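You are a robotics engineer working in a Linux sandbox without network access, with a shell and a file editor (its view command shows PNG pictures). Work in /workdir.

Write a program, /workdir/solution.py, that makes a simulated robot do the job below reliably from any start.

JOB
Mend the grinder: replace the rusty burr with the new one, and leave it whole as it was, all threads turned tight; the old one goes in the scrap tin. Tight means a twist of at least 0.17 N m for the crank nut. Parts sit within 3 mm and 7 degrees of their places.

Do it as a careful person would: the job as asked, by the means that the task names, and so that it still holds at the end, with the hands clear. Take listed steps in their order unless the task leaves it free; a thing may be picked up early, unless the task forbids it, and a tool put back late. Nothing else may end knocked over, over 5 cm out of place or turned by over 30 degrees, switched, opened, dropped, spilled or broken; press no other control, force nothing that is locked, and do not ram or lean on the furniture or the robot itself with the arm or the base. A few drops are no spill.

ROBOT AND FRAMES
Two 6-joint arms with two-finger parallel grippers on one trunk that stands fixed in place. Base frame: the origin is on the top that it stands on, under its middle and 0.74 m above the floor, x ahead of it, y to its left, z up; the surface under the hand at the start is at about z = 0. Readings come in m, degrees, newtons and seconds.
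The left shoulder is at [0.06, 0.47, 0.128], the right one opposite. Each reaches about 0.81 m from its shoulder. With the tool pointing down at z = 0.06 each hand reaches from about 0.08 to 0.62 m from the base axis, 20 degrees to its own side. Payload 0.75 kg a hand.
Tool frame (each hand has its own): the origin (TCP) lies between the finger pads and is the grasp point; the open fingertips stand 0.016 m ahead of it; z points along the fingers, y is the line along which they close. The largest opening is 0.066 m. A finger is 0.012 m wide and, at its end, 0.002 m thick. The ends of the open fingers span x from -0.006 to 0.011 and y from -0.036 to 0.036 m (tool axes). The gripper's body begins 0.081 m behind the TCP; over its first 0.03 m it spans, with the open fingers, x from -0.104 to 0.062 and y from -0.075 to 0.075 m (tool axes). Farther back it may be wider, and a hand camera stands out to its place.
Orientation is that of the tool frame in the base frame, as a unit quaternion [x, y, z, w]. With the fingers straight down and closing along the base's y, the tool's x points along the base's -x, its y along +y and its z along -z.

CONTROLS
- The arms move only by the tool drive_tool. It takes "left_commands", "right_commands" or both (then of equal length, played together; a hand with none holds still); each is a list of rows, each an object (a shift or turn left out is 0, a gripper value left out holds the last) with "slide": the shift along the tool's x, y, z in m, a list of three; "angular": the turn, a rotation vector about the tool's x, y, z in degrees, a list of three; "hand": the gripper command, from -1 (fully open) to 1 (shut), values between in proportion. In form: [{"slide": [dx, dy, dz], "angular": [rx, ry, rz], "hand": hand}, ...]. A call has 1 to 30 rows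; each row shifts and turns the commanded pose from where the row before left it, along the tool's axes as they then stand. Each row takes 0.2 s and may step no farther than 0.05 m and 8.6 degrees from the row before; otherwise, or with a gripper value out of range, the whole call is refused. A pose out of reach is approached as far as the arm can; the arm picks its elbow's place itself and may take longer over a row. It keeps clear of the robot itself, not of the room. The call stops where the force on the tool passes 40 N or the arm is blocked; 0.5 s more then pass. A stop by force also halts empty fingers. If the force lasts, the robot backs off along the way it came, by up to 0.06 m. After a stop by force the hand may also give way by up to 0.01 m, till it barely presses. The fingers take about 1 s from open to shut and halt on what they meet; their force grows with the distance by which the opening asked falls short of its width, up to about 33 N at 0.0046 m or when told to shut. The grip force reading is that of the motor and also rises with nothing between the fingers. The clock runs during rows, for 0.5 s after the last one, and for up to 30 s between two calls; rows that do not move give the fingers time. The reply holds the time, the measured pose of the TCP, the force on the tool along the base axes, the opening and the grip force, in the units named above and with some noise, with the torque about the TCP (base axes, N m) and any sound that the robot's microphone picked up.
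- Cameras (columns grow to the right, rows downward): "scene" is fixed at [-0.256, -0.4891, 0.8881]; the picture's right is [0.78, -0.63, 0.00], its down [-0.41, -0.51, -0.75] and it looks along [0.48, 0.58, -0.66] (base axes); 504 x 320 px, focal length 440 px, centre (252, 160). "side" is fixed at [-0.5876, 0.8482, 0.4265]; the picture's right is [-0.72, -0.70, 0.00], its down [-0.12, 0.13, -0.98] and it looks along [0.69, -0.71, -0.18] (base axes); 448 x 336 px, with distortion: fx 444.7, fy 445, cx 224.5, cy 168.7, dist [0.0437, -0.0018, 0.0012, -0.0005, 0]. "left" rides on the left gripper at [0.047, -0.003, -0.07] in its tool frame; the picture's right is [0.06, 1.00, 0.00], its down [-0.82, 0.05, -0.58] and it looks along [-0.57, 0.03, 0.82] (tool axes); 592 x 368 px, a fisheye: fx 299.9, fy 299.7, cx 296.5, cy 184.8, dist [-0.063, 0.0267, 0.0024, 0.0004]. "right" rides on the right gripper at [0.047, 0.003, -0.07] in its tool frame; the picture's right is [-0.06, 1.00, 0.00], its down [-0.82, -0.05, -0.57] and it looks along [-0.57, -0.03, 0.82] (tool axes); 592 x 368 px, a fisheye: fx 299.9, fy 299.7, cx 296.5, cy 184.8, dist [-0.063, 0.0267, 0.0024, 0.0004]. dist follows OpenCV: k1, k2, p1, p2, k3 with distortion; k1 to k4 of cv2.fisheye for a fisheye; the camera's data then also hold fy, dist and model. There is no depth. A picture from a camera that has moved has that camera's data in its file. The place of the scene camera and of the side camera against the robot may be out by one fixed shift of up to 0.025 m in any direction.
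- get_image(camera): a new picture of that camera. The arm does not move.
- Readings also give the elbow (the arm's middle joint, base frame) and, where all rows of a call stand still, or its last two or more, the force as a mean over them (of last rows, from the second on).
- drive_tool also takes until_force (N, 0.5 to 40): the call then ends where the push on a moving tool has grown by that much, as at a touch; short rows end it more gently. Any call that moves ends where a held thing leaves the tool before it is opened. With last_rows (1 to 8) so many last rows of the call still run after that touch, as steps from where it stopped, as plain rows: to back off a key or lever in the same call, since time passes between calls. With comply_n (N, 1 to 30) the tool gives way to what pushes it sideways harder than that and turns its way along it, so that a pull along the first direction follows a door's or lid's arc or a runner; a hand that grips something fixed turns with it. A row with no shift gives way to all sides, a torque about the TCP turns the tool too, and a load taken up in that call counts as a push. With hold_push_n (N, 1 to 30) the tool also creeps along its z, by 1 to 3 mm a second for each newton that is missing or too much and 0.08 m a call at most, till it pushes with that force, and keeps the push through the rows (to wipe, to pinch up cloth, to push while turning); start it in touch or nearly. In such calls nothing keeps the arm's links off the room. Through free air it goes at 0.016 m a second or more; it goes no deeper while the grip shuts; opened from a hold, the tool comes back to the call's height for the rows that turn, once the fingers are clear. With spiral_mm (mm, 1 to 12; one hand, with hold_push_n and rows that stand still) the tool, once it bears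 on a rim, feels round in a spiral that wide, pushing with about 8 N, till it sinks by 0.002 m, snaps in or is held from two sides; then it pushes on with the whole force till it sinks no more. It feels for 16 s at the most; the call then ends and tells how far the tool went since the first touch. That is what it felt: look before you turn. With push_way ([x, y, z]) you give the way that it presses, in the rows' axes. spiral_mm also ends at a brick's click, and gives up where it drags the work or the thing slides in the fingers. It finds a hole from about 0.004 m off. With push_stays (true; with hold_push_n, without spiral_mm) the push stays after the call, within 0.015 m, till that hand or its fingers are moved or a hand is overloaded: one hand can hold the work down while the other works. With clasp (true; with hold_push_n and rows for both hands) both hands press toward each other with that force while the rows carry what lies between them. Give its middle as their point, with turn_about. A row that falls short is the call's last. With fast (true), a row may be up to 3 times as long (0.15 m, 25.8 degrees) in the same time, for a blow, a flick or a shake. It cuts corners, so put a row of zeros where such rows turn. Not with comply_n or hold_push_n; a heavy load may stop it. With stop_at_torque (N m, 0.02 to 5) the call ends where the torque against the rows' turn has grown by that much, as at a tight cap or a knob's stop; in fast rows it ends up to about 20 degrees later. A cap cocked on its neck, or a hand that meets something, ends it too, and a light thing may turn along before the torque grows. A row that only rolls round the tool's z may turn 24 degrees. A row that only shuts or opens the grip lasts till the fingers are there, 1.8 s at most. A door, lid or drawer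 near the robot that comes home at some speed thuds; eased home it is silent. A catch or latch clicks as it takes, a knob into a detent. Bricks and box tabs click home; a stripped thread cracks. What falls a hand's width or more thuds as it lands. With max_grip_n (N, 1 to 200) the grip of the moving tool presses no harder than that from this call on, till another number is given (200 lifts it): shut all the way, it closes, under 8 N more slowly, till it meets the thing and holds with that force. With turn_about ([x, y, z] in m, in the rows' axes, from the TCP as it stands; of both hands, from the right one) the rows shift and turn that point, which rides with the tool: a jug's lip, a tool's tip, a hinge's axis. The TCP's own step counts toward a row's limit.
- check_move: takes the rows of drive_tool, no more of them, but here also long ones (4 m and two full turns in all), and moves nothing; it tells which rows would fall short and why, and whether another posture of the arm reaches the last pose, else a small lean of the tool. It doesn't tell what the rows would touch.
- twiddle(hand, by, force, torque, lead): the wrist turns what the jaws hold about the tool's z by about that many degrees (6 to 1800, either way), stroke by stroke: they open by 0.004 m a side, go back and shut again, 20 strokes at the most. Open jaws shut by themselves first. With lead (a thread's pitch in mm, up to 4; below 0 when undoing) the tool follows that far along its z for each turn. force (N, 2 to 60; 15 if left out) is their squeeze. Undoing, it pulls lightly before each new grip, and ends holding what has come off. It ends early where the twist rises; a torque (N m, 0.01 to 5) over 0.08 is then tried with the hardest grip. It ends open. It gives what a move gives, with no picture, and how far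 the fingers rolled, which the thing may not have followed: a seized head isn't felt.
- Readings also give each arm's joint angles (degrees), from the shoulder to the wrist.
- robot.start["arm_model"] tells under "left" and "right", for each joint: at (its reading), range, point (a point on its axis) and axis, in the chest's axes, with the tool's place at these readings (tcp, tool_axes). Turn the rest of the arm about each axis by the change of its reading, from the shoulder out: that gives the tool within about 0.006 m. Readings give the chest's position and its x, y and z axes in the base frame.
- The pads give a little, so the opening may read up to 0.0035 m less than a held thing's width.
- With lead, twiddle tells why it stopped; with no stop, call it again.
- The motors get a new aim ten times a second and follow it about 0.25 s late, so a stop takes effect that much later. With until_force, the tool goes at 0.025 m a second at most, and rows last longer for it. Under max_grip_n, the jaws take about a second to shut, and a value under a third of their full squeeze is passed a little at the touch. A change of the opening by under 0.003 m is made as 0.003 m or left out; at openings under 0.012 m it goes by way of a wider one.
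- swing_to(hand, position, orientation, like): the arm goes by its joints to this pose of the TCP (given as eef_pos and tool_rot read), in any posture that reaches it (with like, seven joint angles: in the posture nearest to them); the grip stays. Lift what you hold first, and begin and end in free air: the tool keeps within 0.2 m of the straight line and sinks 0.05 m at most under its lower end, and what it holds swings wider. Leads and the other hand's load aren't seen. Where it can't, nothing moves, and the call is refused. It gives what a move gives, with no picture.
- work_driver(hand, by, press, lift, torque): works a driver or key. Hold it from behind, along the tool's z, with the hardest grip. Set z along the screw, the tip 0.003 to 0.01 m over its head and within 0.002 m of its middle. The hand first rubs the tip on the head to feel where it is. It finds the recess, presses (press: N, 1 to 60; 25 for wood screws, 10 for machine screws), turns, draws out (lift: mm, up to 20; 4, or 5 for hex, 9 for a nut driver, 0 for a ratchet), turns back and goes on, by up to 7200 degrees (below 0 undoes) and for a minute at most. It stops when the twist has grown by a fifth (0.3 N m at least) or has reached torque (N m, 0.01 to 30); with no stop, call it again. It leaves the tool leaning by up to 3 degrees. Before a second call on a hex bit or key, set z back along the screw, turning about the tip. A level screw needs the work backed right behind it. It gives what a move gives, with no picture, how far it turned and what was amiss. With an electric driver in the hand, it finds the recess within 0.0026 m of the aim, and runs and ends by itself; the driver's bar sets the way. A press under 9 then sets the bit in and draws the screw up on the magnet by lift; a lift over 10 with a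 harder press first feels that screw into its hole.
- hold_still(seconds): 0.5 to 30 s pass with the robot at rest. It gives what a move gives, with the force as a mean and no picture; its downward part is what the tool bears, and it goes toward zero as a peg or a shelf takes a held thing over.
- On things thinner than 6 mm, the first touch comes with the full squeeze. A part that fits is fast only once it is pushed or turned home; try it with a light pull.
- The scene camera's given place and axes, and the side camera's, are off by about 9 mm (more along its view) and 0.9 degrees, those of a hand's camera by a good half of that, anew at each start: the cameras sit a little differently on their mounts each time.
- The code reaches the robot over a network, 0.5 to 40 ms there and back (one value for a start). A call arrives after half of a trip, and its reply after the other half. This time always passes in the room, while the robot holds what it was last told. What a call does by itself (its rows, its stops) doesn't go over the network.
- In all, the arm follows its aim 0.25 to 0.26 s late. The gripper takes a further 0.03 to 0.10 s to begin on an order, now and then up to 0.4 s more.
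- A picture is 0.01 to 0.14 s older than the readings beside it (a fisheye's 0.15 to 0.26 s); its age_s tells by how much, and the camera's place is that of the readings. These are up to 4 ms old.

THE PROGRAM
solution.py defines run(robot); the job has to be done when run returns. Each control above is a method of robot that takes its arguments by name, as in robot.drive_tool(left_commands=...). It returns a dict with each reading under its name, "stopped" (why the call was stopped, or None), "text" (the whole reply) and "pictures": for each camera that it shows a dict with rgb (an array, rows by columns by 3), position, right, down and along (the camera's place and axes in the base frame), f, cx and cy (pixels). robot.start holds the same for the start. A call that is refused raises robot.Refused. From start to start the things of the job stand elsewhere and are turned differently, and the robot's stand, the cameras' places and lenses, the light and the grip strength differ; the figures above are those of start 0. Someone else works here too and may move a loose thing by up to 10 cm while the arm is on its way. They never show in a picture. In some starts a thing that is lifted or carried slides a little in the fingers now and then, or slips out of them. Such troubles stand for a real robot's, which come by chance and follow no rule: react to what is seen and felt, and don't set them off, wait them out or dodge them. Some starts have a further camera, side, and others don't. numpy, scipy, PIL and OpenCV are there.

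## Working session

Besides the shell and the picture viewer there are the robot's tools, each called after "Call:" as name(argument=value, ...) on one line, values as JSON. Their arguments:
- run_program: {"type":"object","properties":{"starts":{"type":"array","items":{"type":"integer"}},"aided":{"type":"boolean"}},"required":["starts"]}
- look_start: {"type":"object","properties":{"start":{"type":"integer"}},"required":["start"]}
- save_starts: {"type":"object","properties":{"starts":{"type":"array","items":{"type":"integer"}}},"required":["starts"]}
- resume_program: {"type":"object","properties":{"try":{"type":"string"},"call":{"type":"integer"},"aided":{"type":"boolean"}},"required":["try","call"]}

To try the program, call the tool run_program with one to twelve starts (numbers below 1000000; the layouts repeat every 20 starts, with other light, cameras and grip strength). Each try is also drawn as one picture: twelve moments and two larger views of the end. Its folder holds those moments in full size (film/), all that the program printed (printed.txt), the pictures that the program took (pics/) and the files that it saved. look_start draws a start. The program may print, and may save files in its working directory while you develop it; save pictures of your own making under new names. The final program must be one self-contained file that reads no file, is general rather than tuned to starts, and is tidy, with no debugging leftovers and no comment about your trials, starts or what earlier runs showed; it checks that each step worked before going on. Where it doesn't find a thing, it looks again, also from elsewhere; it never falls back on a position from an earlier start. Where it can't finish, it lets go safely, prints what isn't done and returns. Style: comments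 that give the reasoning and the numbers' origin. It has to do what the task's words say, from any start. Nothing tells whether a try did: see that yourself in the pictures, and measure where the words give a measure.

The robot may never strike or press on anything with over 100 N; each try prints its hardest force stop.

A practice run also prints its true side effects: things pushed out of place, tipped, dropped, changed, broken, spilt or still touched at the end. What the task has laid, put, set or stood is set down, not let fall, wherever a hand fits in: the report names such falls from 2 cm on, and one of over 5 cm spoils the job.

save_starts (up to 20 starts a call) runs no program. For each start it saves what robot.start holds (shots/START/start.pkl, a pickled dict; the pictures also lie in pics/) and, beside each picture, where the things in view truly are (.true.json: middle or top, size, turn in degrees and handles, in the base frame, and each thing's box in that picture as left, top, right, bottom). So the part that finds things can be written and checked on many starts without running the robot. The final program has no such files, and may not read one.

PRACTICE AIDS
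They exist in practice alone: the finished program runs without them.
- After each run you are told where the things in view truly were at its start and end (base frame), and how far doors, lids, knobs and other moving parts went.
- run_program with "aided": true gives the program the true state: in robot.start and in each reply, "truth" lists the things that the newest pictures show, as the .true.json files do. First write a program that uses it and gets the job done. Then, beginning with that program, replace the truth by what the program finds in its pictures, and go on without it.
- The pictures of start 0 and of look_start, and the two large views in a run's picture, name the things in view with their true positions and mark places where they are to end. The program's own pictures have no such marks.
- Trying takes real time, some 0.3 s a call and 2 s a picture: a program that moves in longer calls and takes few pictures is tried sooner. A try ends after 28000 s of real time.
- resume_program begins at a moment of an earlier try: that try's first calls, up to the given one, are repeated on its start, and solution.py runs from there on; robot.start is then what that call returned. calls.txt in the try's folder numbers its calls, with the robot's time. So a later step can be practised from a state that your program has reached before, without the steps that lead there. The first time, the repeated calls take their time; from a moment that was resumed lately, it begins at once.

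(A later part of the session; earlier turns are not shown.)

View /workdir/v/a.png

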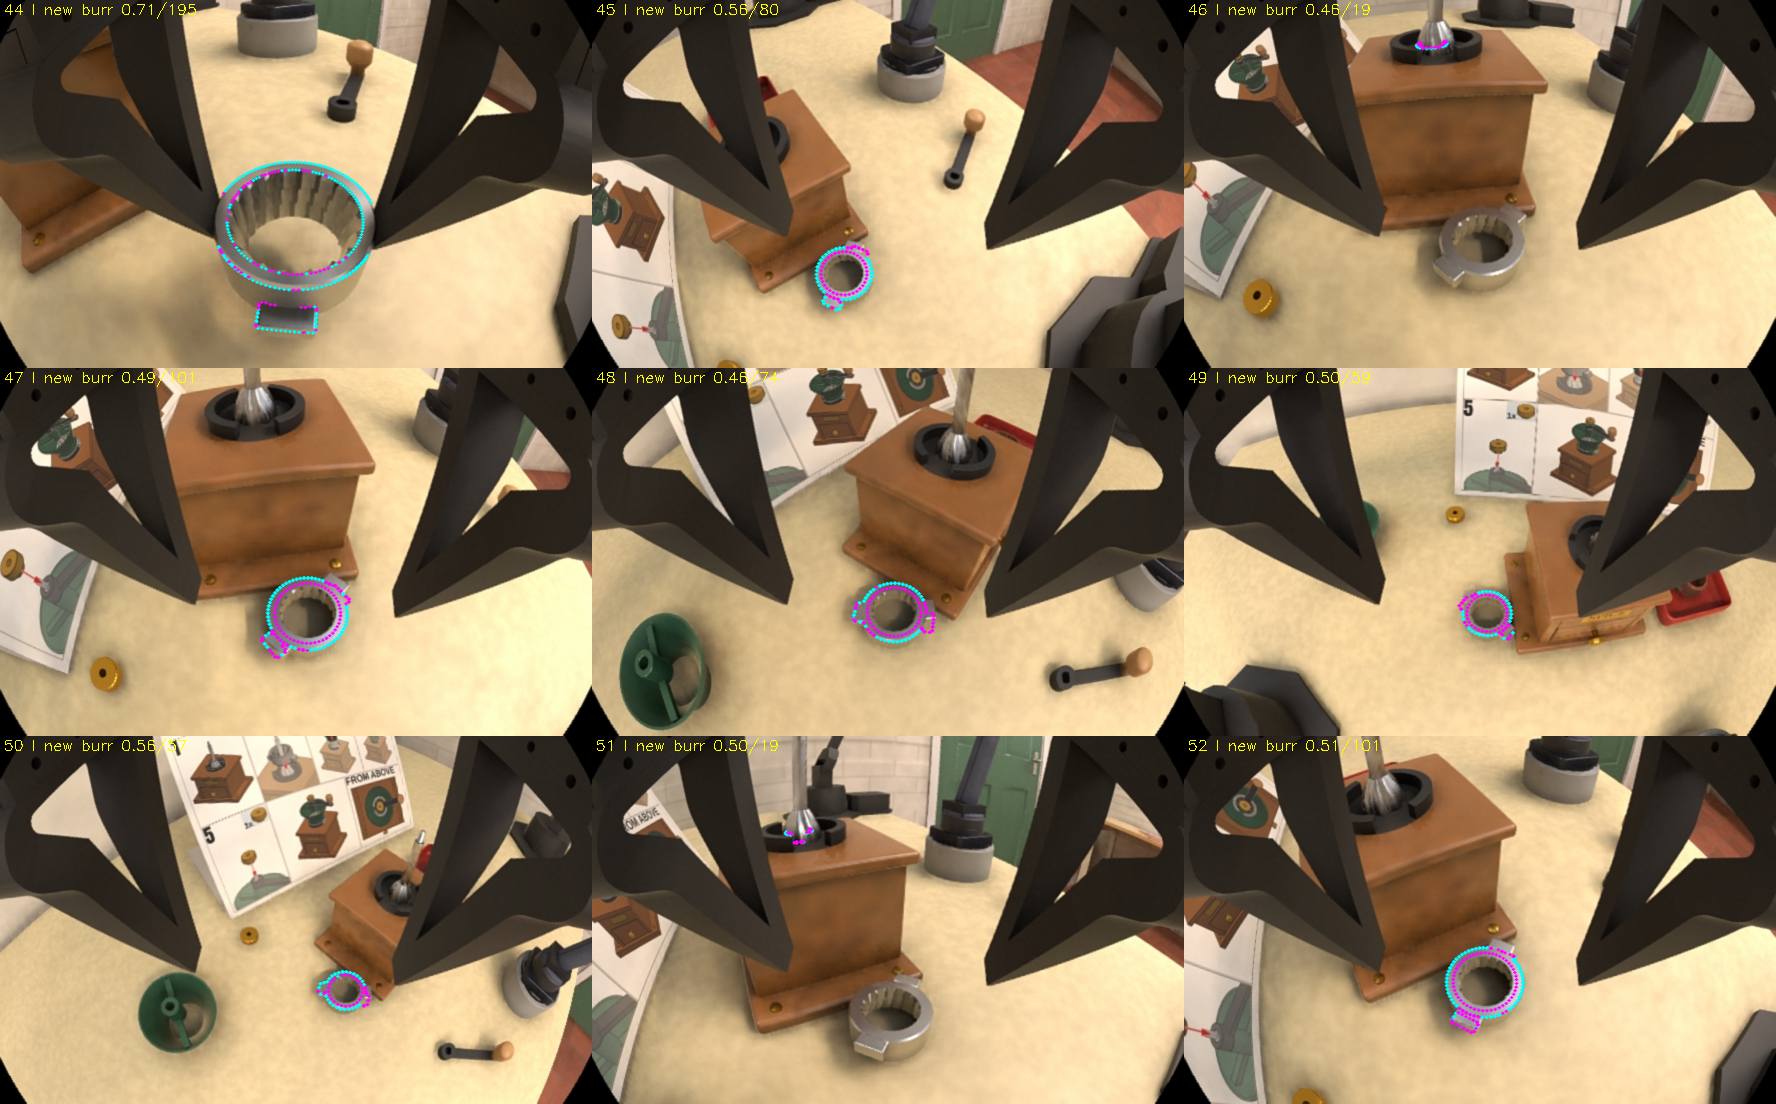

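```bash
cd /workdir && grep -v creep runs/016_start0/out.txt | tail -70; cat runs/016_start0/printed.txt | tail -40
```

```text
[109 p17 182s] checkpoint 2 call 109
[109 p17 182s] plan crank table left 3.01 turn -90 lean 12 park
[115 p19 191s]   note new burr at [186.7 260.1   8.1] yaw 137.4 tilt 0.0 | truth@115 [186. 257.  11.] yaw 136.0 tilt 0
[115 p19 191s] parking crank [0.07 0.18] -58
[119 p20 196s]   calibrate left [ 1.43  0.56 -0.59  0.31 -0.57 -0.01] 0.97 367
[122 p21 199s]   calibrate left [-0.6  -0.03  0.06 -0.2  -0.22  0.3 ] 0.96 180
[126 p21 203s]   at grip [-0.25 -0.1  -1.61  0.27 -0.12  0.07]
[130 p22 207s]   weigh crank [-0.12 -0.66  0.52 -0.21  1.   -0.76] 0.97 252
[133 p23 215s]   weigh crank [ 0.09  0.01 -0.36  0.02 -0.08  0.01] 0.9 236
[136 p23 218s]   down [-1.03 -2.63 -0.   -0.46  0.29 -0.33] 3 [ 1.6  1.5 15.8]
[142 p24 224s]   note crank at [ 34.5 153.7  19.3] yaw -58.3 tilt 0.0 | truth@142 [ 35. 152.  20.] yaw -59.0 tilt 0
[142 p24 224s] ===== take the hopper off
[142 p24 224s] checkpoint 3 call 142
[142 p24 224s] plan hopper table left 3.01 turn -90 lean 12 park
[149 p26 238s]   note new burr at [183.9 260.7   8. ] yaw 137.1 tilt 0.0 | truth@149 [186. 257.  11.] yaw 136.0 tilt 0
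[149 p26 238s] parking hopper [0.33 0.38] 72
[153 p27 246s]   calibrate left [ 0.16 -0.18 -0.2   0.12 -0.14 -0.03] 0.96 385
[156 p28 249s]   calibrate left [-0.47  0.25 -0.32 -0.32 -0.09  0.35] 0.93 177
[161 p28 253s]   at grip [ 0.26 -0.44 -1.83  0.02  0.31 -0.09]
[166 p29 259s]   weigh hopper [ 0.09  0.17 -0.57  0.11 -0.27 -0.2 ] 0.84 185
[170 p30 268s]   weigh hopper [ 0.96  0.01  4.7   0.16  0.13 -0.01] 0.83 185
[173 p30 272s]   down [ 1.   -0.97 -1.74 -0.2  -0.52  0.26] 6 [-4.6 -1.1 14.8]
[179 p31 278s]   note hopper at [332.2 378.9  28.6] yaw 71.6 tilt 0.0 | truth@179 [335. 374.  31.] yaw 71.0 tilt 0
[179 p31 278s] ===== put the rusty burr in the tin
[179 p31 278s] checkpoint 4 call 179
[179 p31 278s] plan rusty burr tin left 0.41 turn -90 lean 12 direct
[183 p32 284s]   calibrate left [ 0.28 -0.4   0.73 -0.17 -0.11 -0.06] 0.92 280
[186 p33 287s]   calibrate left [-0.23  0.46 -0.9  -0.3   0.2  -0.1 ] 0.95 209
[188 p33 289s]   at grip [ 0.46  0.19 -0.37  0.19  0.41  0.37]
[193 p34 298s]   weigh rusty burr [-0.22  0.4  -0.11 -0.35  0.18 -0.32] 0.78 174
[197 p35 307s]   weigh rusty burr [-0.01  0.04 -0.09  0.14 -0.1  -0.  ] 0.73 163
[206 p38 319s]   note scrap tin at [240.6 -70.8  17.9] yaw -89.4 tilt 0.0 | truth@206 [239. -68.  13.] yaw 179.0 tilt 0
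[206 p38 319s] SETBACK the tin has been moved
[208 p39 320s]   weigh rusty burr [-0.08 -0.41  1.73 -0.65  0.56  3.66] 0.76 172
[211 p40 327s]   weigh rusty burr [-0.04 -0.04 -0.11 -0.48  0.15  0.03] 0.75 167
[211 p40 327s]   note scrap tin at [238.7 -63.5  18.1] yaw -90.1 tilt 0.0 | truth@211 [239. -68.  13.] yaw 179.0 tilt 0
[213 p40 330s]   down [-0.11 -2.02  2.7  -0.64 -0.41 -0.33] 3 [ 2.4 -4.5  9.9]
[219 p41 336s]   note rusty burr at [241.5 -73.4  15.8] yaw 14.7 tilt 0.0 | truth@219 [241. -76.  15.] yaw 14.0 tilt 0
[219 p41 336s] ===== seat the new burr
[219 p41 336s] checkpoint 5 call 219
[219 p41 336s] plan new burr seat left 0.09 turn 90 lean 12 direct
[223 p42 344s]   note new burr at [184.3 260.2   8.3] yaw 136.6 tilt 0.0 | truth@223 [186. 257.  11.] yaw 136.0 tilt 0
[226 p43 346s]   note new burr at [184.2 260.5   9.5] yaw 136.2 tilt 0.0 | truth@226 [186. 257.  11.] yaw 136.0 tilt 0
[230 p43 350s]   at grip [-0.07 -0.06  0.14  0.04  0.08  0.1 ]
[234 p44 354s]   weigh new burr [-0.19 -0.42 -0.29 -0.21 -0.15  0.55] 0.71 195
[235 p44 357s]   stopped: stopped in row 8 (left hand): the held thing left the tool; the commanded pose is now the measured one
[236 p44 359s] SETBACK the new burr slipped out of the fingers
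[240 p45 363s]   note new burr at [226.9 207.3   7.4] yaw 122.6 tilt 0.0 | truth@234 [187. 256.  35.] yaw 136.0 tilt 0
[240 p45 363s] plan new burr seat left 1.6 turn 135 lean 12 direct
[244 p46 367s] SETBACK the new burr is not where it was
[257 p50 383s]   note new burr at [226.  209.4  11.6] yaw 118.4 tilt 0.0 | truth@234 [187. 256.  35.] yaw 136.0 tilt 0
[257 p50 383s] plan new burr seat left 1.81 turn 120 lean 24 direct
[261 p51 390s] SETBACK the new burr is not where it was
[274 p55 408s]   note new burr at [225.7 209.2  11.1] yaw 116.8 tilt 0.0 | truth@234 [187. 256.  35.] yaw 136.0 tilt 0
[274 p55 408s] plan new burr seat left 1.83 turn 150 lean 24 direct
[278 p56 414s] SETBACK the new burr is not where it was
[291 p60 431s]   note new burr at [225.7 209.7  11.5] yaw 117.2 tilt 0.0 | truth@234 [187. 256.  35.] yaw 136.0 tilt 0
[291 p60 431s] plan new burr seat left 1.82 turn 120 lean 24 direct
[295 p61 437s] SETBACK the new burr is not where it was
[314 p67 464s]   note new burr at [226.2 208.6  11.8] yaw 128.9 tilt 0.0 | truth@234 [187. 256.  35.] yaw 136.0 tilt 0
[314 p67 464s] plan new burr seat left 1.36 turn 135 lean 24 direct
[318 p68 468s] SETBACK the new burr is not where it was
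[337 p74 494s]   note new burr at [226.3 208.7  11.3] yaw 129.0 tilt 0.0 | truth@234 [187. 256.  35.] yaw 136.0 tilt 0
[337 p74 494s] plan new burr seat left 1.38 turn 135 lean 24 direct
[341 p75 499s] SETBACK the new burr is not where it was
[354 p79 516s]   note new burr at [225.3 209.1  10.1] yaw 118.8 tilt 0.0 | truth@234 [187. 256.  35.] yaw 136.0 tilt 0
[354 p79 516s] plan new burr seat left 1.81 turn 120 lean 24 direct
[358 p80 522s] SETBACK the new burr is not where it was
[359 p80 523s] STOPPED the new burr could not be brought to the seat
[361 p80 530s] END 4 530.4
Trying again: the tin has been moved.
Trying again: the new burr slipped out of the fingers.
Trying again: the new burr is not where it was.
Trying again: the new burr is not where it was.
Trying again: the new burr is not where it was.
Trying again: the new burr is not where it was.
Trying again: the new burr is not where it was.
Trying again: the new burr is not where it was.
Trying again: the new burr is not where it was.
Stopped: the new burr could not be brought to the seat. Not done: seat the new burr; put the hopper back; put the crank back; screw the crank nut tight.
```

```bash
cd /workdir && sed -n '/seat the new burr/,$p' runs/016_start4/out.txt; grep -l "left the tool" runs/*/calls.txt runs/*/printed.txt runs/*/out.txt 2>/dev/null
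```

```text
[193 p34 309s] ===== seat the new burr
[193 p34 309s] checkpoint 5 call 193
[193 p34 309s] plan new burr seat left 0.12 turn 90 lean 12 direct
[199 p35 325s]   note new burr at [198.2 164.6   9.3] yaw 135.5 tilt 0.0 | truth@199 [196. 165.  11.] yaw -47.0 tilt 0
[202 p36 328s]   note new burr at [198.4 166.5   9.7] yaw 135.0 tilt 0.0 | truth@202 [196. 165.  11.] yaw -47.0 tilt 0
[206 p36 332s]   at grip [ 0.37  0.49 -1.33  0.02  0.17 -0.2 ]
[210 p37 336s]   weigh new burr [ 0.44 -0.91 -1.12 -0.3   0.3   0.41] 0.7 187
[216 p38 349s]   calibrate left [ 0.47  0.31 -0.73 -0.25 -0.07  0.2 ] 0.97 178
[216 p38 349s]   weigh new burr [ 1.06  0.01  3.84 -0.43 -0.38 -3.43] 0.72 180
[224 p38 355s]   over gate [ 1.13 -0.93 16.11 -0.62 -0.3   0.04] at [250.4   1.8 124.1] yaw -178.6 tilt 0.7 | truth@224 [246.  -2. 123.] yaw 0.0 tilt 0
[225 p38 356s]     creep 14.1 [ 0.06  1.32 12.76 -0.02 -0.03  0.08] [ 1.2 -3.2  0.2]
[226 p38 357s]     creep 12.1 [-0.61  2.64 10.6   0.6   0.26  0.04] [-2.2 10.6 -3.5]
[227 p38 357s]     creep 10.1 [0.11 0.78 9.4  0.35 0.16 0.09] [-2.6 10.  -2.7]
[228 p38 358s]     creep 8.1 [ 0.59 -0.28  9.58  0.07  0.01  0.11] [-2.5  8.4 -1.5]
[229 p38 359s]     creep 6.1 [-0.14 -1.12  7.38  0.12 -0.04 -0.02] [1.  0.  0.9]
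[230 p38 360s]     creep 5.4 [-0.77  0.08  4.41  0.54  0.13 -0.04] [-1.4  2.7 -1. ]
[231 p38 360s]     creep 3.4 [ 0.25 -0.59  2.67  0.32 -0.1   0.02] [ 1.6 -3.   1.4]
[232 p38 361s]     creep 1.4 [ 0.12 -0.18  0.77  0.38 -0.17  0.1 ] [ 2.6 -4.6  4.6]
[233 p38 362s]     creep -0.6 [ 0.08 -0.28  0.76  0.28 -0.14  0.11] [ 3.4 -4.5  7.6]
[234 p38 362s]     creep -2.6 [ 0.08 -0.28  0.76  0.28 -0.14  0.11] [ 1.  -0.2  6.4]
[234 p38 362s]   home [ 0.08 -0.28  0.76  0.28 -0.14  0.11] at [249.3   2.8 108.8] yaw -178.5 tilt 0.3 | truth@234 [245.  -1. 108.] yaw 1.0 tilt 0
[240 p39 369s]   calibrate left [-0.73 -0.63  0.81  0.08  0.05 -0.25] 0.97 286
[240 p39 369s]   mounted new burr [ 0.63 -0.44  0.64 -0.97 -0.08 -1.6 ] 0.9 at [249.6   2.5 108.6] yaw 179.8 tilt 0.6 | truth@240 [245.  -1. 108.] yaw 1.0 tilt 0
[240 p39 369s] ===== put the hopper back
[240 p39 369s] checkpoint 6 call 240
[240 p39 369s] plan hopper seat left 0.04 turn -90 lean 12 direct
[244 p40 374s]   note hopper at [350.4 276.9  30.7] yaw 56.9 tilt 0.0 | truth@244 [352. 272.  31.] yaw 55.0 tilt 0
[247 p41 377s]   note hopper at [350.2 277.8  30.9] yaw 56.8 tilt 0.0 | truth@247 [352. 272.  31.] yaw 55.0 tilt 0
[253 p41 382s]   at grip [ 0.23 -0.45  0.02  0.05 -0.32 -0.08]
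[258 p42 387s]   weigh hopper [-0.16 -0.82 -0.75 -0.3  -0.32 -0.26] 0.83 193
[262 p43 396s]   weigh hopper [ 0.02  0.    0.02 -0.03  0.01 -0.12] 0.82 191
[270 p43 402s]   over gate [ 0.21  0.2  59.71 -0.17 -0.05  0.18] at [249.4   3.1 197.7] yaw 1.6 tilt 0.2 | truth@270 [245.   0. 198.] yaw 0.0 tilt 0
[271 p43 402s]     creep 57.7 [ 0.06  2.25 59.19  0.5   0.02  0.16] [-3.9 11.3 -8.2]
[272 p43 403s]     creep 55.7 [-0.36 -0.48 55.73  0.73  0.06  0.1 ] [-3.6 11.5 -7.5]
[273 p43 404s]     creep 53.7 [ 0.19 -2.   55.73  0.33 -0.03  0.13] [-0.1 -0.5 -0.6]
[274 p43 404s]     creep 51.7 [ 0.38 -0.61 53.45  0.67  0.22  0.13] [ 1.8 -7.4 -0.6]
[275 p43 408s]     wiggle 0.8 0 [ 1.27  1.59 48.94  0.36  0.19  0.01] [ 1. -2.  1.]
[276 p43 408s]     creep 46.9 [ 0.32  0.76 46.95  0.33  0.51 -0.08] [-0.7  0.8 -1. ]
[277 p43 409s]     creep 44.9 [ 0.84 -0.01 46.24  0.26  0.38 -0.09] [-0.5  0.5  0.1]
[278 p43 410s]     creep 42.9 [ 1.02 -1.26 41.94  0.14  0.02 -0.1 ] [ 4.  -9.8  1. ]
[279 p43 411s]     creep 40.9 [ 0.28 -0.6  38.42  0.39  0.15 -0.13] [  5.1 -12.5  -0.7]
[280 p43 411s]     creep 38.9 [-0.25 -0.21 37.93  0.55  0.19 -0.17] [  5.6 -13.6   0.3]
[281 p43 412s]     creep 36.9 [-0.27 -0.13 37.83  0.58  0.18 -0.22] [ 3.9 -6.8 -1.8]
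[283 p43 414s]     creep 13.5 [-0.29  0.47 14.28  0.25  0.01 -0.05] [  4.1 -12.6  -2. ]
[284 p43 415s]     creep 11.5 [-0.38  0.68 12.61  0.29 -0.01 -0.09] [  6.  -12.5   0.3]
[285 p43 416s]     creep 9.5 [ 0.13 -0.12 10.86 -0.2  -0.18 -0.13] [  6.1 -11.5   0.4]
[286 p43 416s]     creep 7.5 [ 0.11 -0.16  5.39 -0.23 -0.28 -0.06] [ 2.6 -6.  -0.8]
[287 p43 417s]     creep 3.4 [-0.33  0.31  5.09 -0.12 -0.11 -0.14] [ 1.2 -1.6 -1.3]
[288 p43 418s]     creep 1.4 [-0.42  0.8   4.9   0.15 -0.1  -0.18] [-3.   7.3 -5.8]
[289 p43 421s]     wiggle 0.8 0 [ 0.49  0.91  2.02 -0.11  0.15 -0.1 ] [ 0.1 -0.6 -0.7]
[289 p43 421s]   home [ 0.49  0.91  2.02 -0.11  0.15 -0.1 ] at [249.6   3.9 140. ] yaw 1.3 tilt 0.2 | truth@289 [245.   1. 140.] yaw 0.0 tilt 0
[295 p44 427s]   calibrate left [ 0.25 -0.22 -0.05  0.06  0.06 -0.25] 0.59 158
[295 p44 427s]   mounted hopper [ 0.07 -0.18 -0.25 -0.02  0.03  1.78] 0.95 at [249.3   2.9 137.8] yaw 3.2 tilt 0.0 | truth@295 [245.   0. 138.] yaw 1.0 tilt 0
[295 p44 427s] ===== put the crank back
[295 p44 427s] checkpoint 7 call 295
[295 p44 427s] plan crank seat left 0.02 turn -90 lean 12 direct
[299 p45 433s]   note crank at [ 71.2 155.5  17.4] yaw 1.9 tilt 0.0 | truth@299 [ 70. 156.  20.] yaw 0.0 tilt 0
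[302 p46 436s]   note crank at [ 71.9 156.3  18.5] yaw 2.0 tilt 0.0 | truth@302 [ 70. 156.  20.] yaw 0.0 tilt 0
[306 p46 440s]   at grip [ 0.43 -0.41  0.04  0.01 -0.08 -0.15]
[310 p47 443s]   weigh crank [ 0.12  0.3   0.38 -0.49 -0.51 -0.  ] 0.98 254
[314 p48 452s]   calibrate left [ 0.    0.21 -0.35  0.13 -0.18  0.96] 0.94 154
[314 p48 452s]   weigh crank [-0.25  0.01  0.83 -0.1  -0.28 -0.  ] 0.94 244
[322 p48 458s]   over gate [ 0.72 -0.12 29.16 -0.3  -0.16 -0.14] at [250.9 -39.5 218.4] yaw 1.3 tilt 0.3 | truth@322 [246. -42. 219.] yaw 0.0 tilt 1
[323 p48 458s]     creep 27.2 [ 1.05 -0.71 28.76 -0.5  -0.25 -0.08] [  3.8 -10.4   1.7]
[324 p48 459s]     creep 25.2 [ 0.11  0.42 27.09 -0.22  0.09 -0.09] [ 3.1 -9.   2.1]
[325 p48 460s]     creep 23.2 [-0.02  0.87 24.68 -0.3   0.01 -0.05] [  5.  -10.6   4.4]
[326 p48 461s]     creep 21.2 [-0.21 -0.19 18.1  -0.29  0.21 -0.17] [ 0.6 -1.3  2.7]
[327 p48 461s]     creep 19.2 [-0.46 -0.01 16.82 -0.03  0.23 -0.16] [ 1.8 -0.5 -1. ]
[328 p48 462s]     creep 14.8 [-0.28 -0.12 15.28 -0.04  0.15 -0.14] [ 2.6 -7.1  2.2]
[329 p48 463s]     creep 12.8 [ 0.49 -0.82 11.49  0.31 -0.12 -0.17] [ 0.6 -0.7  2.4]
[330 p48 464s]     creep 10.8 [ 0.09 -0.52  9.92  0.57  0.05  0.17] [ 1.7 -2.6  1.1]
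[331 p48 464s]     creep 8.8 [-0.11 -0.45  7.28  0.66 -0.02  0.07] [ 2.9 -7.8  3.3]
[332 p48 465s]     creep 6.8 [-0.25 -0.95  1.61  0.6  -0.01  0.14] [  4.4 -10.6   1.8]
[333 p48 466s]     creep -0.4 [-0.15 -0.79  0.7   0.61 -0.01  0.16] [  3.5 -12.4   2.7]
[334 p48 466s]     creep -2.4 [ 0.32 -0.82 -1.    0.56 -0.02  0.05] [  4.6 -11.    3.3]
[335 p48 467s]     creep -4.4 [ 0.29 -0.5  -1.08 -0.34  0.09 -0.03] [  3.9 -11.    4. ]
[335 p48 467s]   home [ 0.29 -0.5  -1.08 -0.34  0.09 -0.03] at [250.5 -39.9 188.2] yaw 1.4 tilt 0.4 | truth@335 [245. -42. 189.] yaw 0.0 tilt 1
[341 p49 473s]   calibrate left [-0.27 -0.14  0.37  0.05  0.09 -0.12] 0.93 317
[341 p49 473s]   mounted crank [ 0.14 -0.21 -0.2   3.1  -0.61 -0.21] 0.95 at [250.1 -40.6 186.5] yaw 1.2 tilt 3.2 | truth@341 [245. -43. 187.] yaw 0.0 tilt 4
[341 p49 473s] ===== screw the crank nut tight
[341 p49 473s] checkpoint 8 call 341
[341 p49 473s] plan crank nut seat left 0.48 turn 75 lean 0 direct
[345 p50 480s]   note crank nut at [369.  138.5   5.4] yaw -77.0 tilt 0.0 | truth@345 [368. 133.   7.] yaw 68.0 tilt 0
[348 p51 482s]   note crank nut at [369.6 138.7   5.7] yaw -77.0 tilt 0.0 | truth@348 [368. 133.   7.] yaw 68.0 tilt 0
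[359 p51 491s]   at grip [ 0.23  0.83  0.13 -0.06 -0.19 -0.07]
[364 p52 496s]   weigh crank nut [-0.73 -3.99 -0.84 -0.15 -1.07  2.66] 1.0 42
[367 p53 503s]   calibrate left [-1.    0.18 -0.18  0.01  0.9  -0.19] 0.96 253
[367 p53 503s]   weigh crank nut [ 0.32 -0.02 -0.44  0.03  0.91  0.01] 0.98 41
[373 p53 508s]   over gate [ 0.13  0.08 17.31  0.12  0.18  0.08] at [248.9   3.1 205.3] yaw -118.5 tilt 0.2 | truth@373 [245.   0. 206.] yaw 33.0 tilt 1
[374 p53 508s]     creep 15.3 [ 0.32 -0.3  15.61 -0.01  0.15  0.09] [  5.9 -14.2   5.1]
[375 p53 509s]     creep 13.3 [-0.22  2.34 13.46  0.89  0.38  0.04] [-4.7 11.9 -4.1]
[376 p53 510s]     creep 11.3 [ 0.82 -1.06 12.74 -0.03  0.14  0.04] [ 0.9 -2.8  3.9]
[377 p53 511s]     creep 9.3 [-0.46 -0.38  8.73  0.53  0.17 -0.03] [ 1.  -2.3  2.5]
[378 p53 511s]     creep 7.3 [ 0.22 -0.11  5.84  0.71  0.16 -0.04] [ 2.8 -7.3  7.7]
[379 p53 512s]     creep 3.8 [ 0.22 -0.02  5.79  0.57  0.07 -0.03] [-1.9  4.  -0.4]
[380 p53 513s]     creep 1.8 [ 0.2   0.02  5.78  0.52  0.08 -0.03] [ 2.6 -8.2 12.9]
[380 p53 513s]   home [ 0.2   0.02  5.78  0.52  0.08 -0.03] at [249.    3.1 193.8] yaw -118.6 tilt 0.5 | truth@380 [245.   0. 194.] yaw 33.0 tilt 0
[381 p53 520s]   stroke [249.95   2.23 203.59] 0.0232 0.1
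[386 p53 530s]   stopped: stopped in row 5 (left hand): the torque grew by the amount asked; the commanded pose is now the measured one
[402 p53 547s]   bite 0.1 [ 0.03  0.02 -0.02  0.    0.02  0.    0.03  0.06] 0.0236 [  0.     0.09   1.76   0.03  -0.16 -15.83]
[420 p53 564s]   bite 0.1 [0.01 0.04 0.   0.02 0.01 0.   0.06 0.02] 0.0214 [  0.58  -0.55  -3.02   0.37   0.05 -15.2 ]
[436 p53 580s]   bite 0.1 [0.04 0.   0.05 0.04 0.01 0.04 0.06 0.01] 0.0217 [ -0.32   1.16  -2.13   0.43   0.09 -15.91]
[451 p53 595s]   bite 0.1 [ 0.   -0.02  0.01  0.03  0.    0.   -0.02  0.01] 0.0223 [  0.     0.23  -1.18   0.1   -0.18 -15.02]
[457 p54 600s]   calibrate left [0.46 0.1  0.16 0.21 0.01 0.06] 0.93 291
[457 p54 600s]   mounted crank nut [-0.25 -0.16  4.92  0.03 -0.17  0.  ] 0.85 at [248.9   2.5 192.9] yaw 1.4 tilt 0.2 | truth@457 [245.   0. 194.] yaw 113.0 tilt 0
[457 p54 600s] plan crank nut seat left 0.89 turn -75 lean 0 direct
[460 p55 603s]   calibrate left [-0.    0.   -0.17  0.19  0.11 -0.07] 0.95 344
[463 p56 605s]   calibrate left [ 0.31 -0.17  0.26  0.07 -0.09  0.07] 0.92 262
[466 p56 608s]   at grip [ 0.21  0.37  0.68  0.13 -0.17 -0.14]
[469 p56 614s]   stroke 0.6 [248.51   2.12 205.07] 0.0233 -0.14
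[474 p56 625s]   stroke -0.3 [248.26   3.88 211.65] 0.0238 -0.09
[475 p56 626s]   pull 11.381976145254601 [-4.6 13.9 -6.3]
[478 p57 628s]   weigh crank nut [ 0.87  0.09  3.9  -0.06  0.89 -0.05] 1.0 43
[482 p58 638s]   calibrate left [-0.26  0.07  0.01  0.14 -0.09  0.14] 0.92 197
[482 p58 638s]   weigh crank nut [-0.15  0.04  0.25  0.01 -0.95 -0.02] 0.95 39
[486 p58 641s]   over gate [-0.26 -0.13 17.62 -0.18 -0.19 -0.22] at [248.7   2.6 205.6] yaw -73.8 tilt 0.3 | truth@486 [245.   0. 206.] yaw 74.0 tilt 0
[487 p58 642s]     creep 15.6 [ 0.53 -1.05 15.81 -0.38 -0.16 -0.18] [-0.6  3.5 -1.5]
[488 p58 643s]     creep 13.6 [-0.38  0.79 13.48  0.25  0.18 -0.08] [-1.8  4.  -2.7]
[489 p58 643s]     creep 11.6 [ 0.29  0.4  13.05  0.25  0.07 -0.06] [-1.9  5.  -1.2]
[490 p58 644s]     creep 9.6 [ 0.73 -0.71 12.74 -0.03 -0.05  0.16] [ 0.6 -0.2  5.3]
[491 p58 647s]     wiggle 0.8 0 [ 0.34  0.28 11.11 -0.03 -0.05 -0.05] [  3.5 -11.3   3.1]
[492 p58 650s]     wiggle 0.8 3 [ 0.16  0.58 11.61  0.13 -0.09  1.52] [  4.  -14.7   4.3]
[493 p58 653s]     wiggle 0.8 -3 [-0.44  0.79 10.93 -0.12  0.57 -1.61] [  5.7 -15.3   4. ]
[494 p58 657s]     wiggle 1.6 0 [ 0.48 -0.02  8.94 -0.29  0.21  0.05] [  4.7 -12.3   3.1]
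[495 p58 658s]     creep 6.9 [-0.24  0.33  5.56  0.07  0.34 -0.14] [ 2.9 -5.9  0.6]
[496 p58 658s]     creep 4.9 [-0.24  0.33  5.56  0.07  0.34 -0.14] [-3.  10.4 -8.7]
[497 p58 659s]     creep 2.9 [-0.15  0.65  6.21  0.35  0.09 -0.19] [-5.  10.6 -6.2]
[497 p58 659s]   home [-0.15  0.65  6.21  0.35  0.09 -0.19] at [248.7   3.5 194.2] yaw -73.8 tilt 0.4 | truth@497 [245.   0. 195.] yaw 74.0 tilt 0
[498 p58 665s]   stroke [248.68   3.04 209.23] 0.0239 0.12
[504 p58 684s]   stroke [249.1    2.65 208.85] 0.0232 0.14
[510 p58 703s]   stroke [249.1    2.64 206.48] 0.0236 0.09
[516 p58 723s]   stroke [248.99   3.   202.61] 0.0236 0.16
[522 p58 742s]   stroke [249.65   2.41 202.55] 0.0232 0.12
[528 p58 761s]   stroke [249.75   2.26 201.98] 0.0238 0.13
[534 p58 780s]   stroke [250.     1.44 199.38] 0.0232 0.16
[539 p58 793s]   stopped: stopped in row 17 (left hand): the torque grew by the amount asked; the commanded pose is now the measured one
[553 p58 807s]   bite 0.13 [0.23 0.21 0.2  0.09 0.1  0.07 0.03 0.06] 0.0234 [ -0.2    0.12   1.43   0.26   0.05 -15.71]
[565 p58 820s]   bite 0.13 [0.07 0.06 0.06 0.02 0.07 0.17 0.28] 0.0232 [  0.08  -0.24   1.8    0.21   0.16 -12.95]
[571 p59 825s]   calibrate left [ 0.17  0.2  -0.11  0.15 -0.19 -0.05] 0.95 316
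[571 p59 825s]   mounted crank nut [-0.09  0.4   0.39  0.08 -0.45  0.  ] 0.82 at [249.1   3.  188.4] yaw 1.4 tilt 0.5 | truth@571 [245.   0. 189.] yaw 50.0 tilt 0
[572 p59 830s] END 0 830.1
runs/012_start0/out.txt
runs/013_start0/out.txt
runs/016_start0/out.txt
```

```bash
cd /workdir && sed -n '1,/take the crank off/p' runs/016_start4/out.txt; cat runs/016_start4/printed.txt; ls shots/0 shots/0/pics; cat shots/0/pics/*scene.true.json | head -80
```

```text
[0 p0 0s] fingers left 1.0 [-0.11  0.61  0.25  0.1   0.08 -0.2 ]
[0 p0 0s] fingers right 0.9603174603174603 [-3.08  1.29 13.7   0.14  0.01  0.41]
[0 p0 0s] ===== find the grinder, the new burr and the tin
[0 p0 0s] checkpoint 0 call 0
[3 p1 5s]   calibrate right [ 4.49  1.63 -5.13 -0.96  2.65 -0.  ] 0.7 222
[6 p2 10s]   calibrate right [-3.41 -1.16  0.4  -0.23  0.67 -0.04] 0.93 300
[9 p3 16s]   calibrate right [ 4.09  0.49 -4.03 -0.97 -0.65 -0.21] 0.73 204
[19 p6 35s]   calibrate left [-5.9  -7.52 -0.43 -0.16 -1.23 -1.94] 0.86 338
[22 p7 42s]   calibrate left [ 1.68 -2.11 -0.64  0.06 -0.92  0.89] 0.9 269
[25 p8 47s]   calibrate left [-1.55  1.95 -2.06  0.34  0.18 -0.02] 0.88 247
[31 p10 55s] leaflet 0.9065606 [0.48 0.09 0.  ] -4.0
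[31 p10 55s] survey at [243.7   2.8  97. ] yaw 1.4 tilt 0.0 | truth@31 [245.   0. 138.] yaw 0.0 tilt 0 [array([-1.55, -0.24, -0.26,  1.26,  1.3 ,  0.78]), array([ 0.82, -0.18, -0.68, -2.13, -1.68, -3.45])]
[31 p10 55s]   note scrap tin at [ 142.4 -244.9    8.9] yaw 53.6 tilt 0.0 | truth@31 [ 132. -240.   13.] yaw -38.0 tilt 0
[31 p10 55s]   note new burr at [210.6 165.7  10.3] yaw 131.8 tilt 0.0 | truth@31 [196. 165.  11.] yaw -47.0 tilt 0
[31 p10 55s] ===== take the crank nut off
[31 p10 55s] checkpoint 1 call 31
[31 p10 55s] plan crank nut table left 3.45 turn -75 lean 0 park
[34 p11 60s] parking crank nut [0.37 0.14] -2
[38 p12 64s]   calibrate left [ 0.1  -0.29  1.02  0.52 -0.01  0.03] 0.94 361
[41 p13 67s]   calibrate left [ 0.25  0.06 -0.12  0.27 -0.06  0.18] 0.97 260
[44 p13 70s]   at grip [ 0.03 -0.43 -0.44  0.29  0.09  0.1 ]
[47 p13 75s]   stroke 5.5 [248.94   2.88 199.8 ] 0.0232 -0.11
[52 p13 87s]   stroke 4.7 [248.62   5.13 203.05] 0.0238 -0.12
[57 p13 98s]   stroke 3.8 [248.9    4.11 206.11] 0.0234 -0.07
[62 p13 109s]   stroke 2.9 [248.81   5.32 206.71] 0.0234 -0.1
[67 p13 120s]   stroke 2.0 [248.82   4.54 208.8 ] 0.0238 -0.1
[72 p13 132s]   stroke 1.1 [248.71   4.79 209.49] 0.0234 -0.09
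[77 p13 143s]   stroke 0.2 [248.8    5.17 210.46] 0.0236 -0.13
[78 p13 144s]   pull 0.08379222111576379 [ -3.1  11.  -12. ]
[84 p13 156s]   stroke -0.7 [248.73   4.84 207.87] 0.0238 -0.05
[85 p13 158s]   pull 8.967880807055767 [-4.4 13.1 -6.7]
[89 p14 160s]   weigh crank nut [ 2.67 -0.04  1.43 -0.08  0.29  0.03] 1.0 40
[93 p15 171s]   weigh crank nut [-0.12  0.07  0.11  0.01  0.21 -0.02] 0.93 38
[96 p15 174s]   down [ 0.08 -1.02  0.12 -0.13  0.07 -0.18] 3 [ 0.2 -0.2  8.1]
[102 p16 181s]   note crank nut at [370.  137.4   4.9] yaw -77.0 tilt 0.0 | truth@102 [368. 133.   7.] yaw 68.0 tilt 0
[102 p16 181s] ===== take the crank off
shots/0:
pics
start.pkl

shots/0/pics:
000_left.json
000_left.png
000_left.true.json
000_right.json
000_right.png
000_right.true.json
000_scene.json
000_scene.png
000_scene.true.json
000_side.json
000_side.png
000_side.true.json
{"time_s": 0.0, "things": [{"name": "new burr", "centre": [0.186, 0.257, 0.011], "size": [0.064, 0.05, 0.022], "yaw": 46.0, "tilt": 0, "foot_top_z": [0.0, 0.022], "box": [191, 190, 210, 211]}, {"name": "grinder hopper", "centre": [0.245, 0.1, 0.138], "size": [0.101, 0.101, 0.062], "yaw": -90.0, "tilt": 0, "foot_top_z": [0.107, 0.169], "box": [234, 170, 277, 207]}, {"name": "grinder crank", "centre": [0.245, 0.058, 0.189], "size": [0.106, 0.026, 0.04], "yaw": -90.0, "tilt": 0, "foot_top_z": [0.169, 0.209], "box": [251, 176, 286, 202]}, {"name": "crank nut", "centre": [0.245, 0.1, 0.188], "size": [0.025, 0.025, 0.014], "yaw": -90.0, "tilt": 0, "foot_top_z": [0.181, 0.195], "box": [250, 167, 261, 177]}, {"name": "rusty burr", "centre": [0.245, 0.1, 0.108], "size": [0.064, 0.05, 0.022], "yaw": -90.0, "tilt": 0, "foot_top_z": [0.097, 0.119], "box": [245, 188, 266, 210]}, {"name": "scrap tin", "top": [0.239, -0.068, 0.004], "size":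 [0.124, 0.104], "yaw": 89.0}, {"name": "grinder drawer", "centre": [0.227, 0.1, 0.028], "handles": [[0.178, 0.1, 0.034]], "moves": "slides", "axis": [-1.0, 0.0, 0.0], "now": 0.0, "shut_open": [0.0, 0.065], "box": [227, 213, 249, 244]}, {"name": "leaflet", "centre": [0.469, 0.013, 0.133], "size": [0.42, 0.193, 0.265], "yaw": -97.0, "tilt": 0, "foot_top_z": [0.0, 0.265], "box": [267, 81, 445, 279]}]}
```

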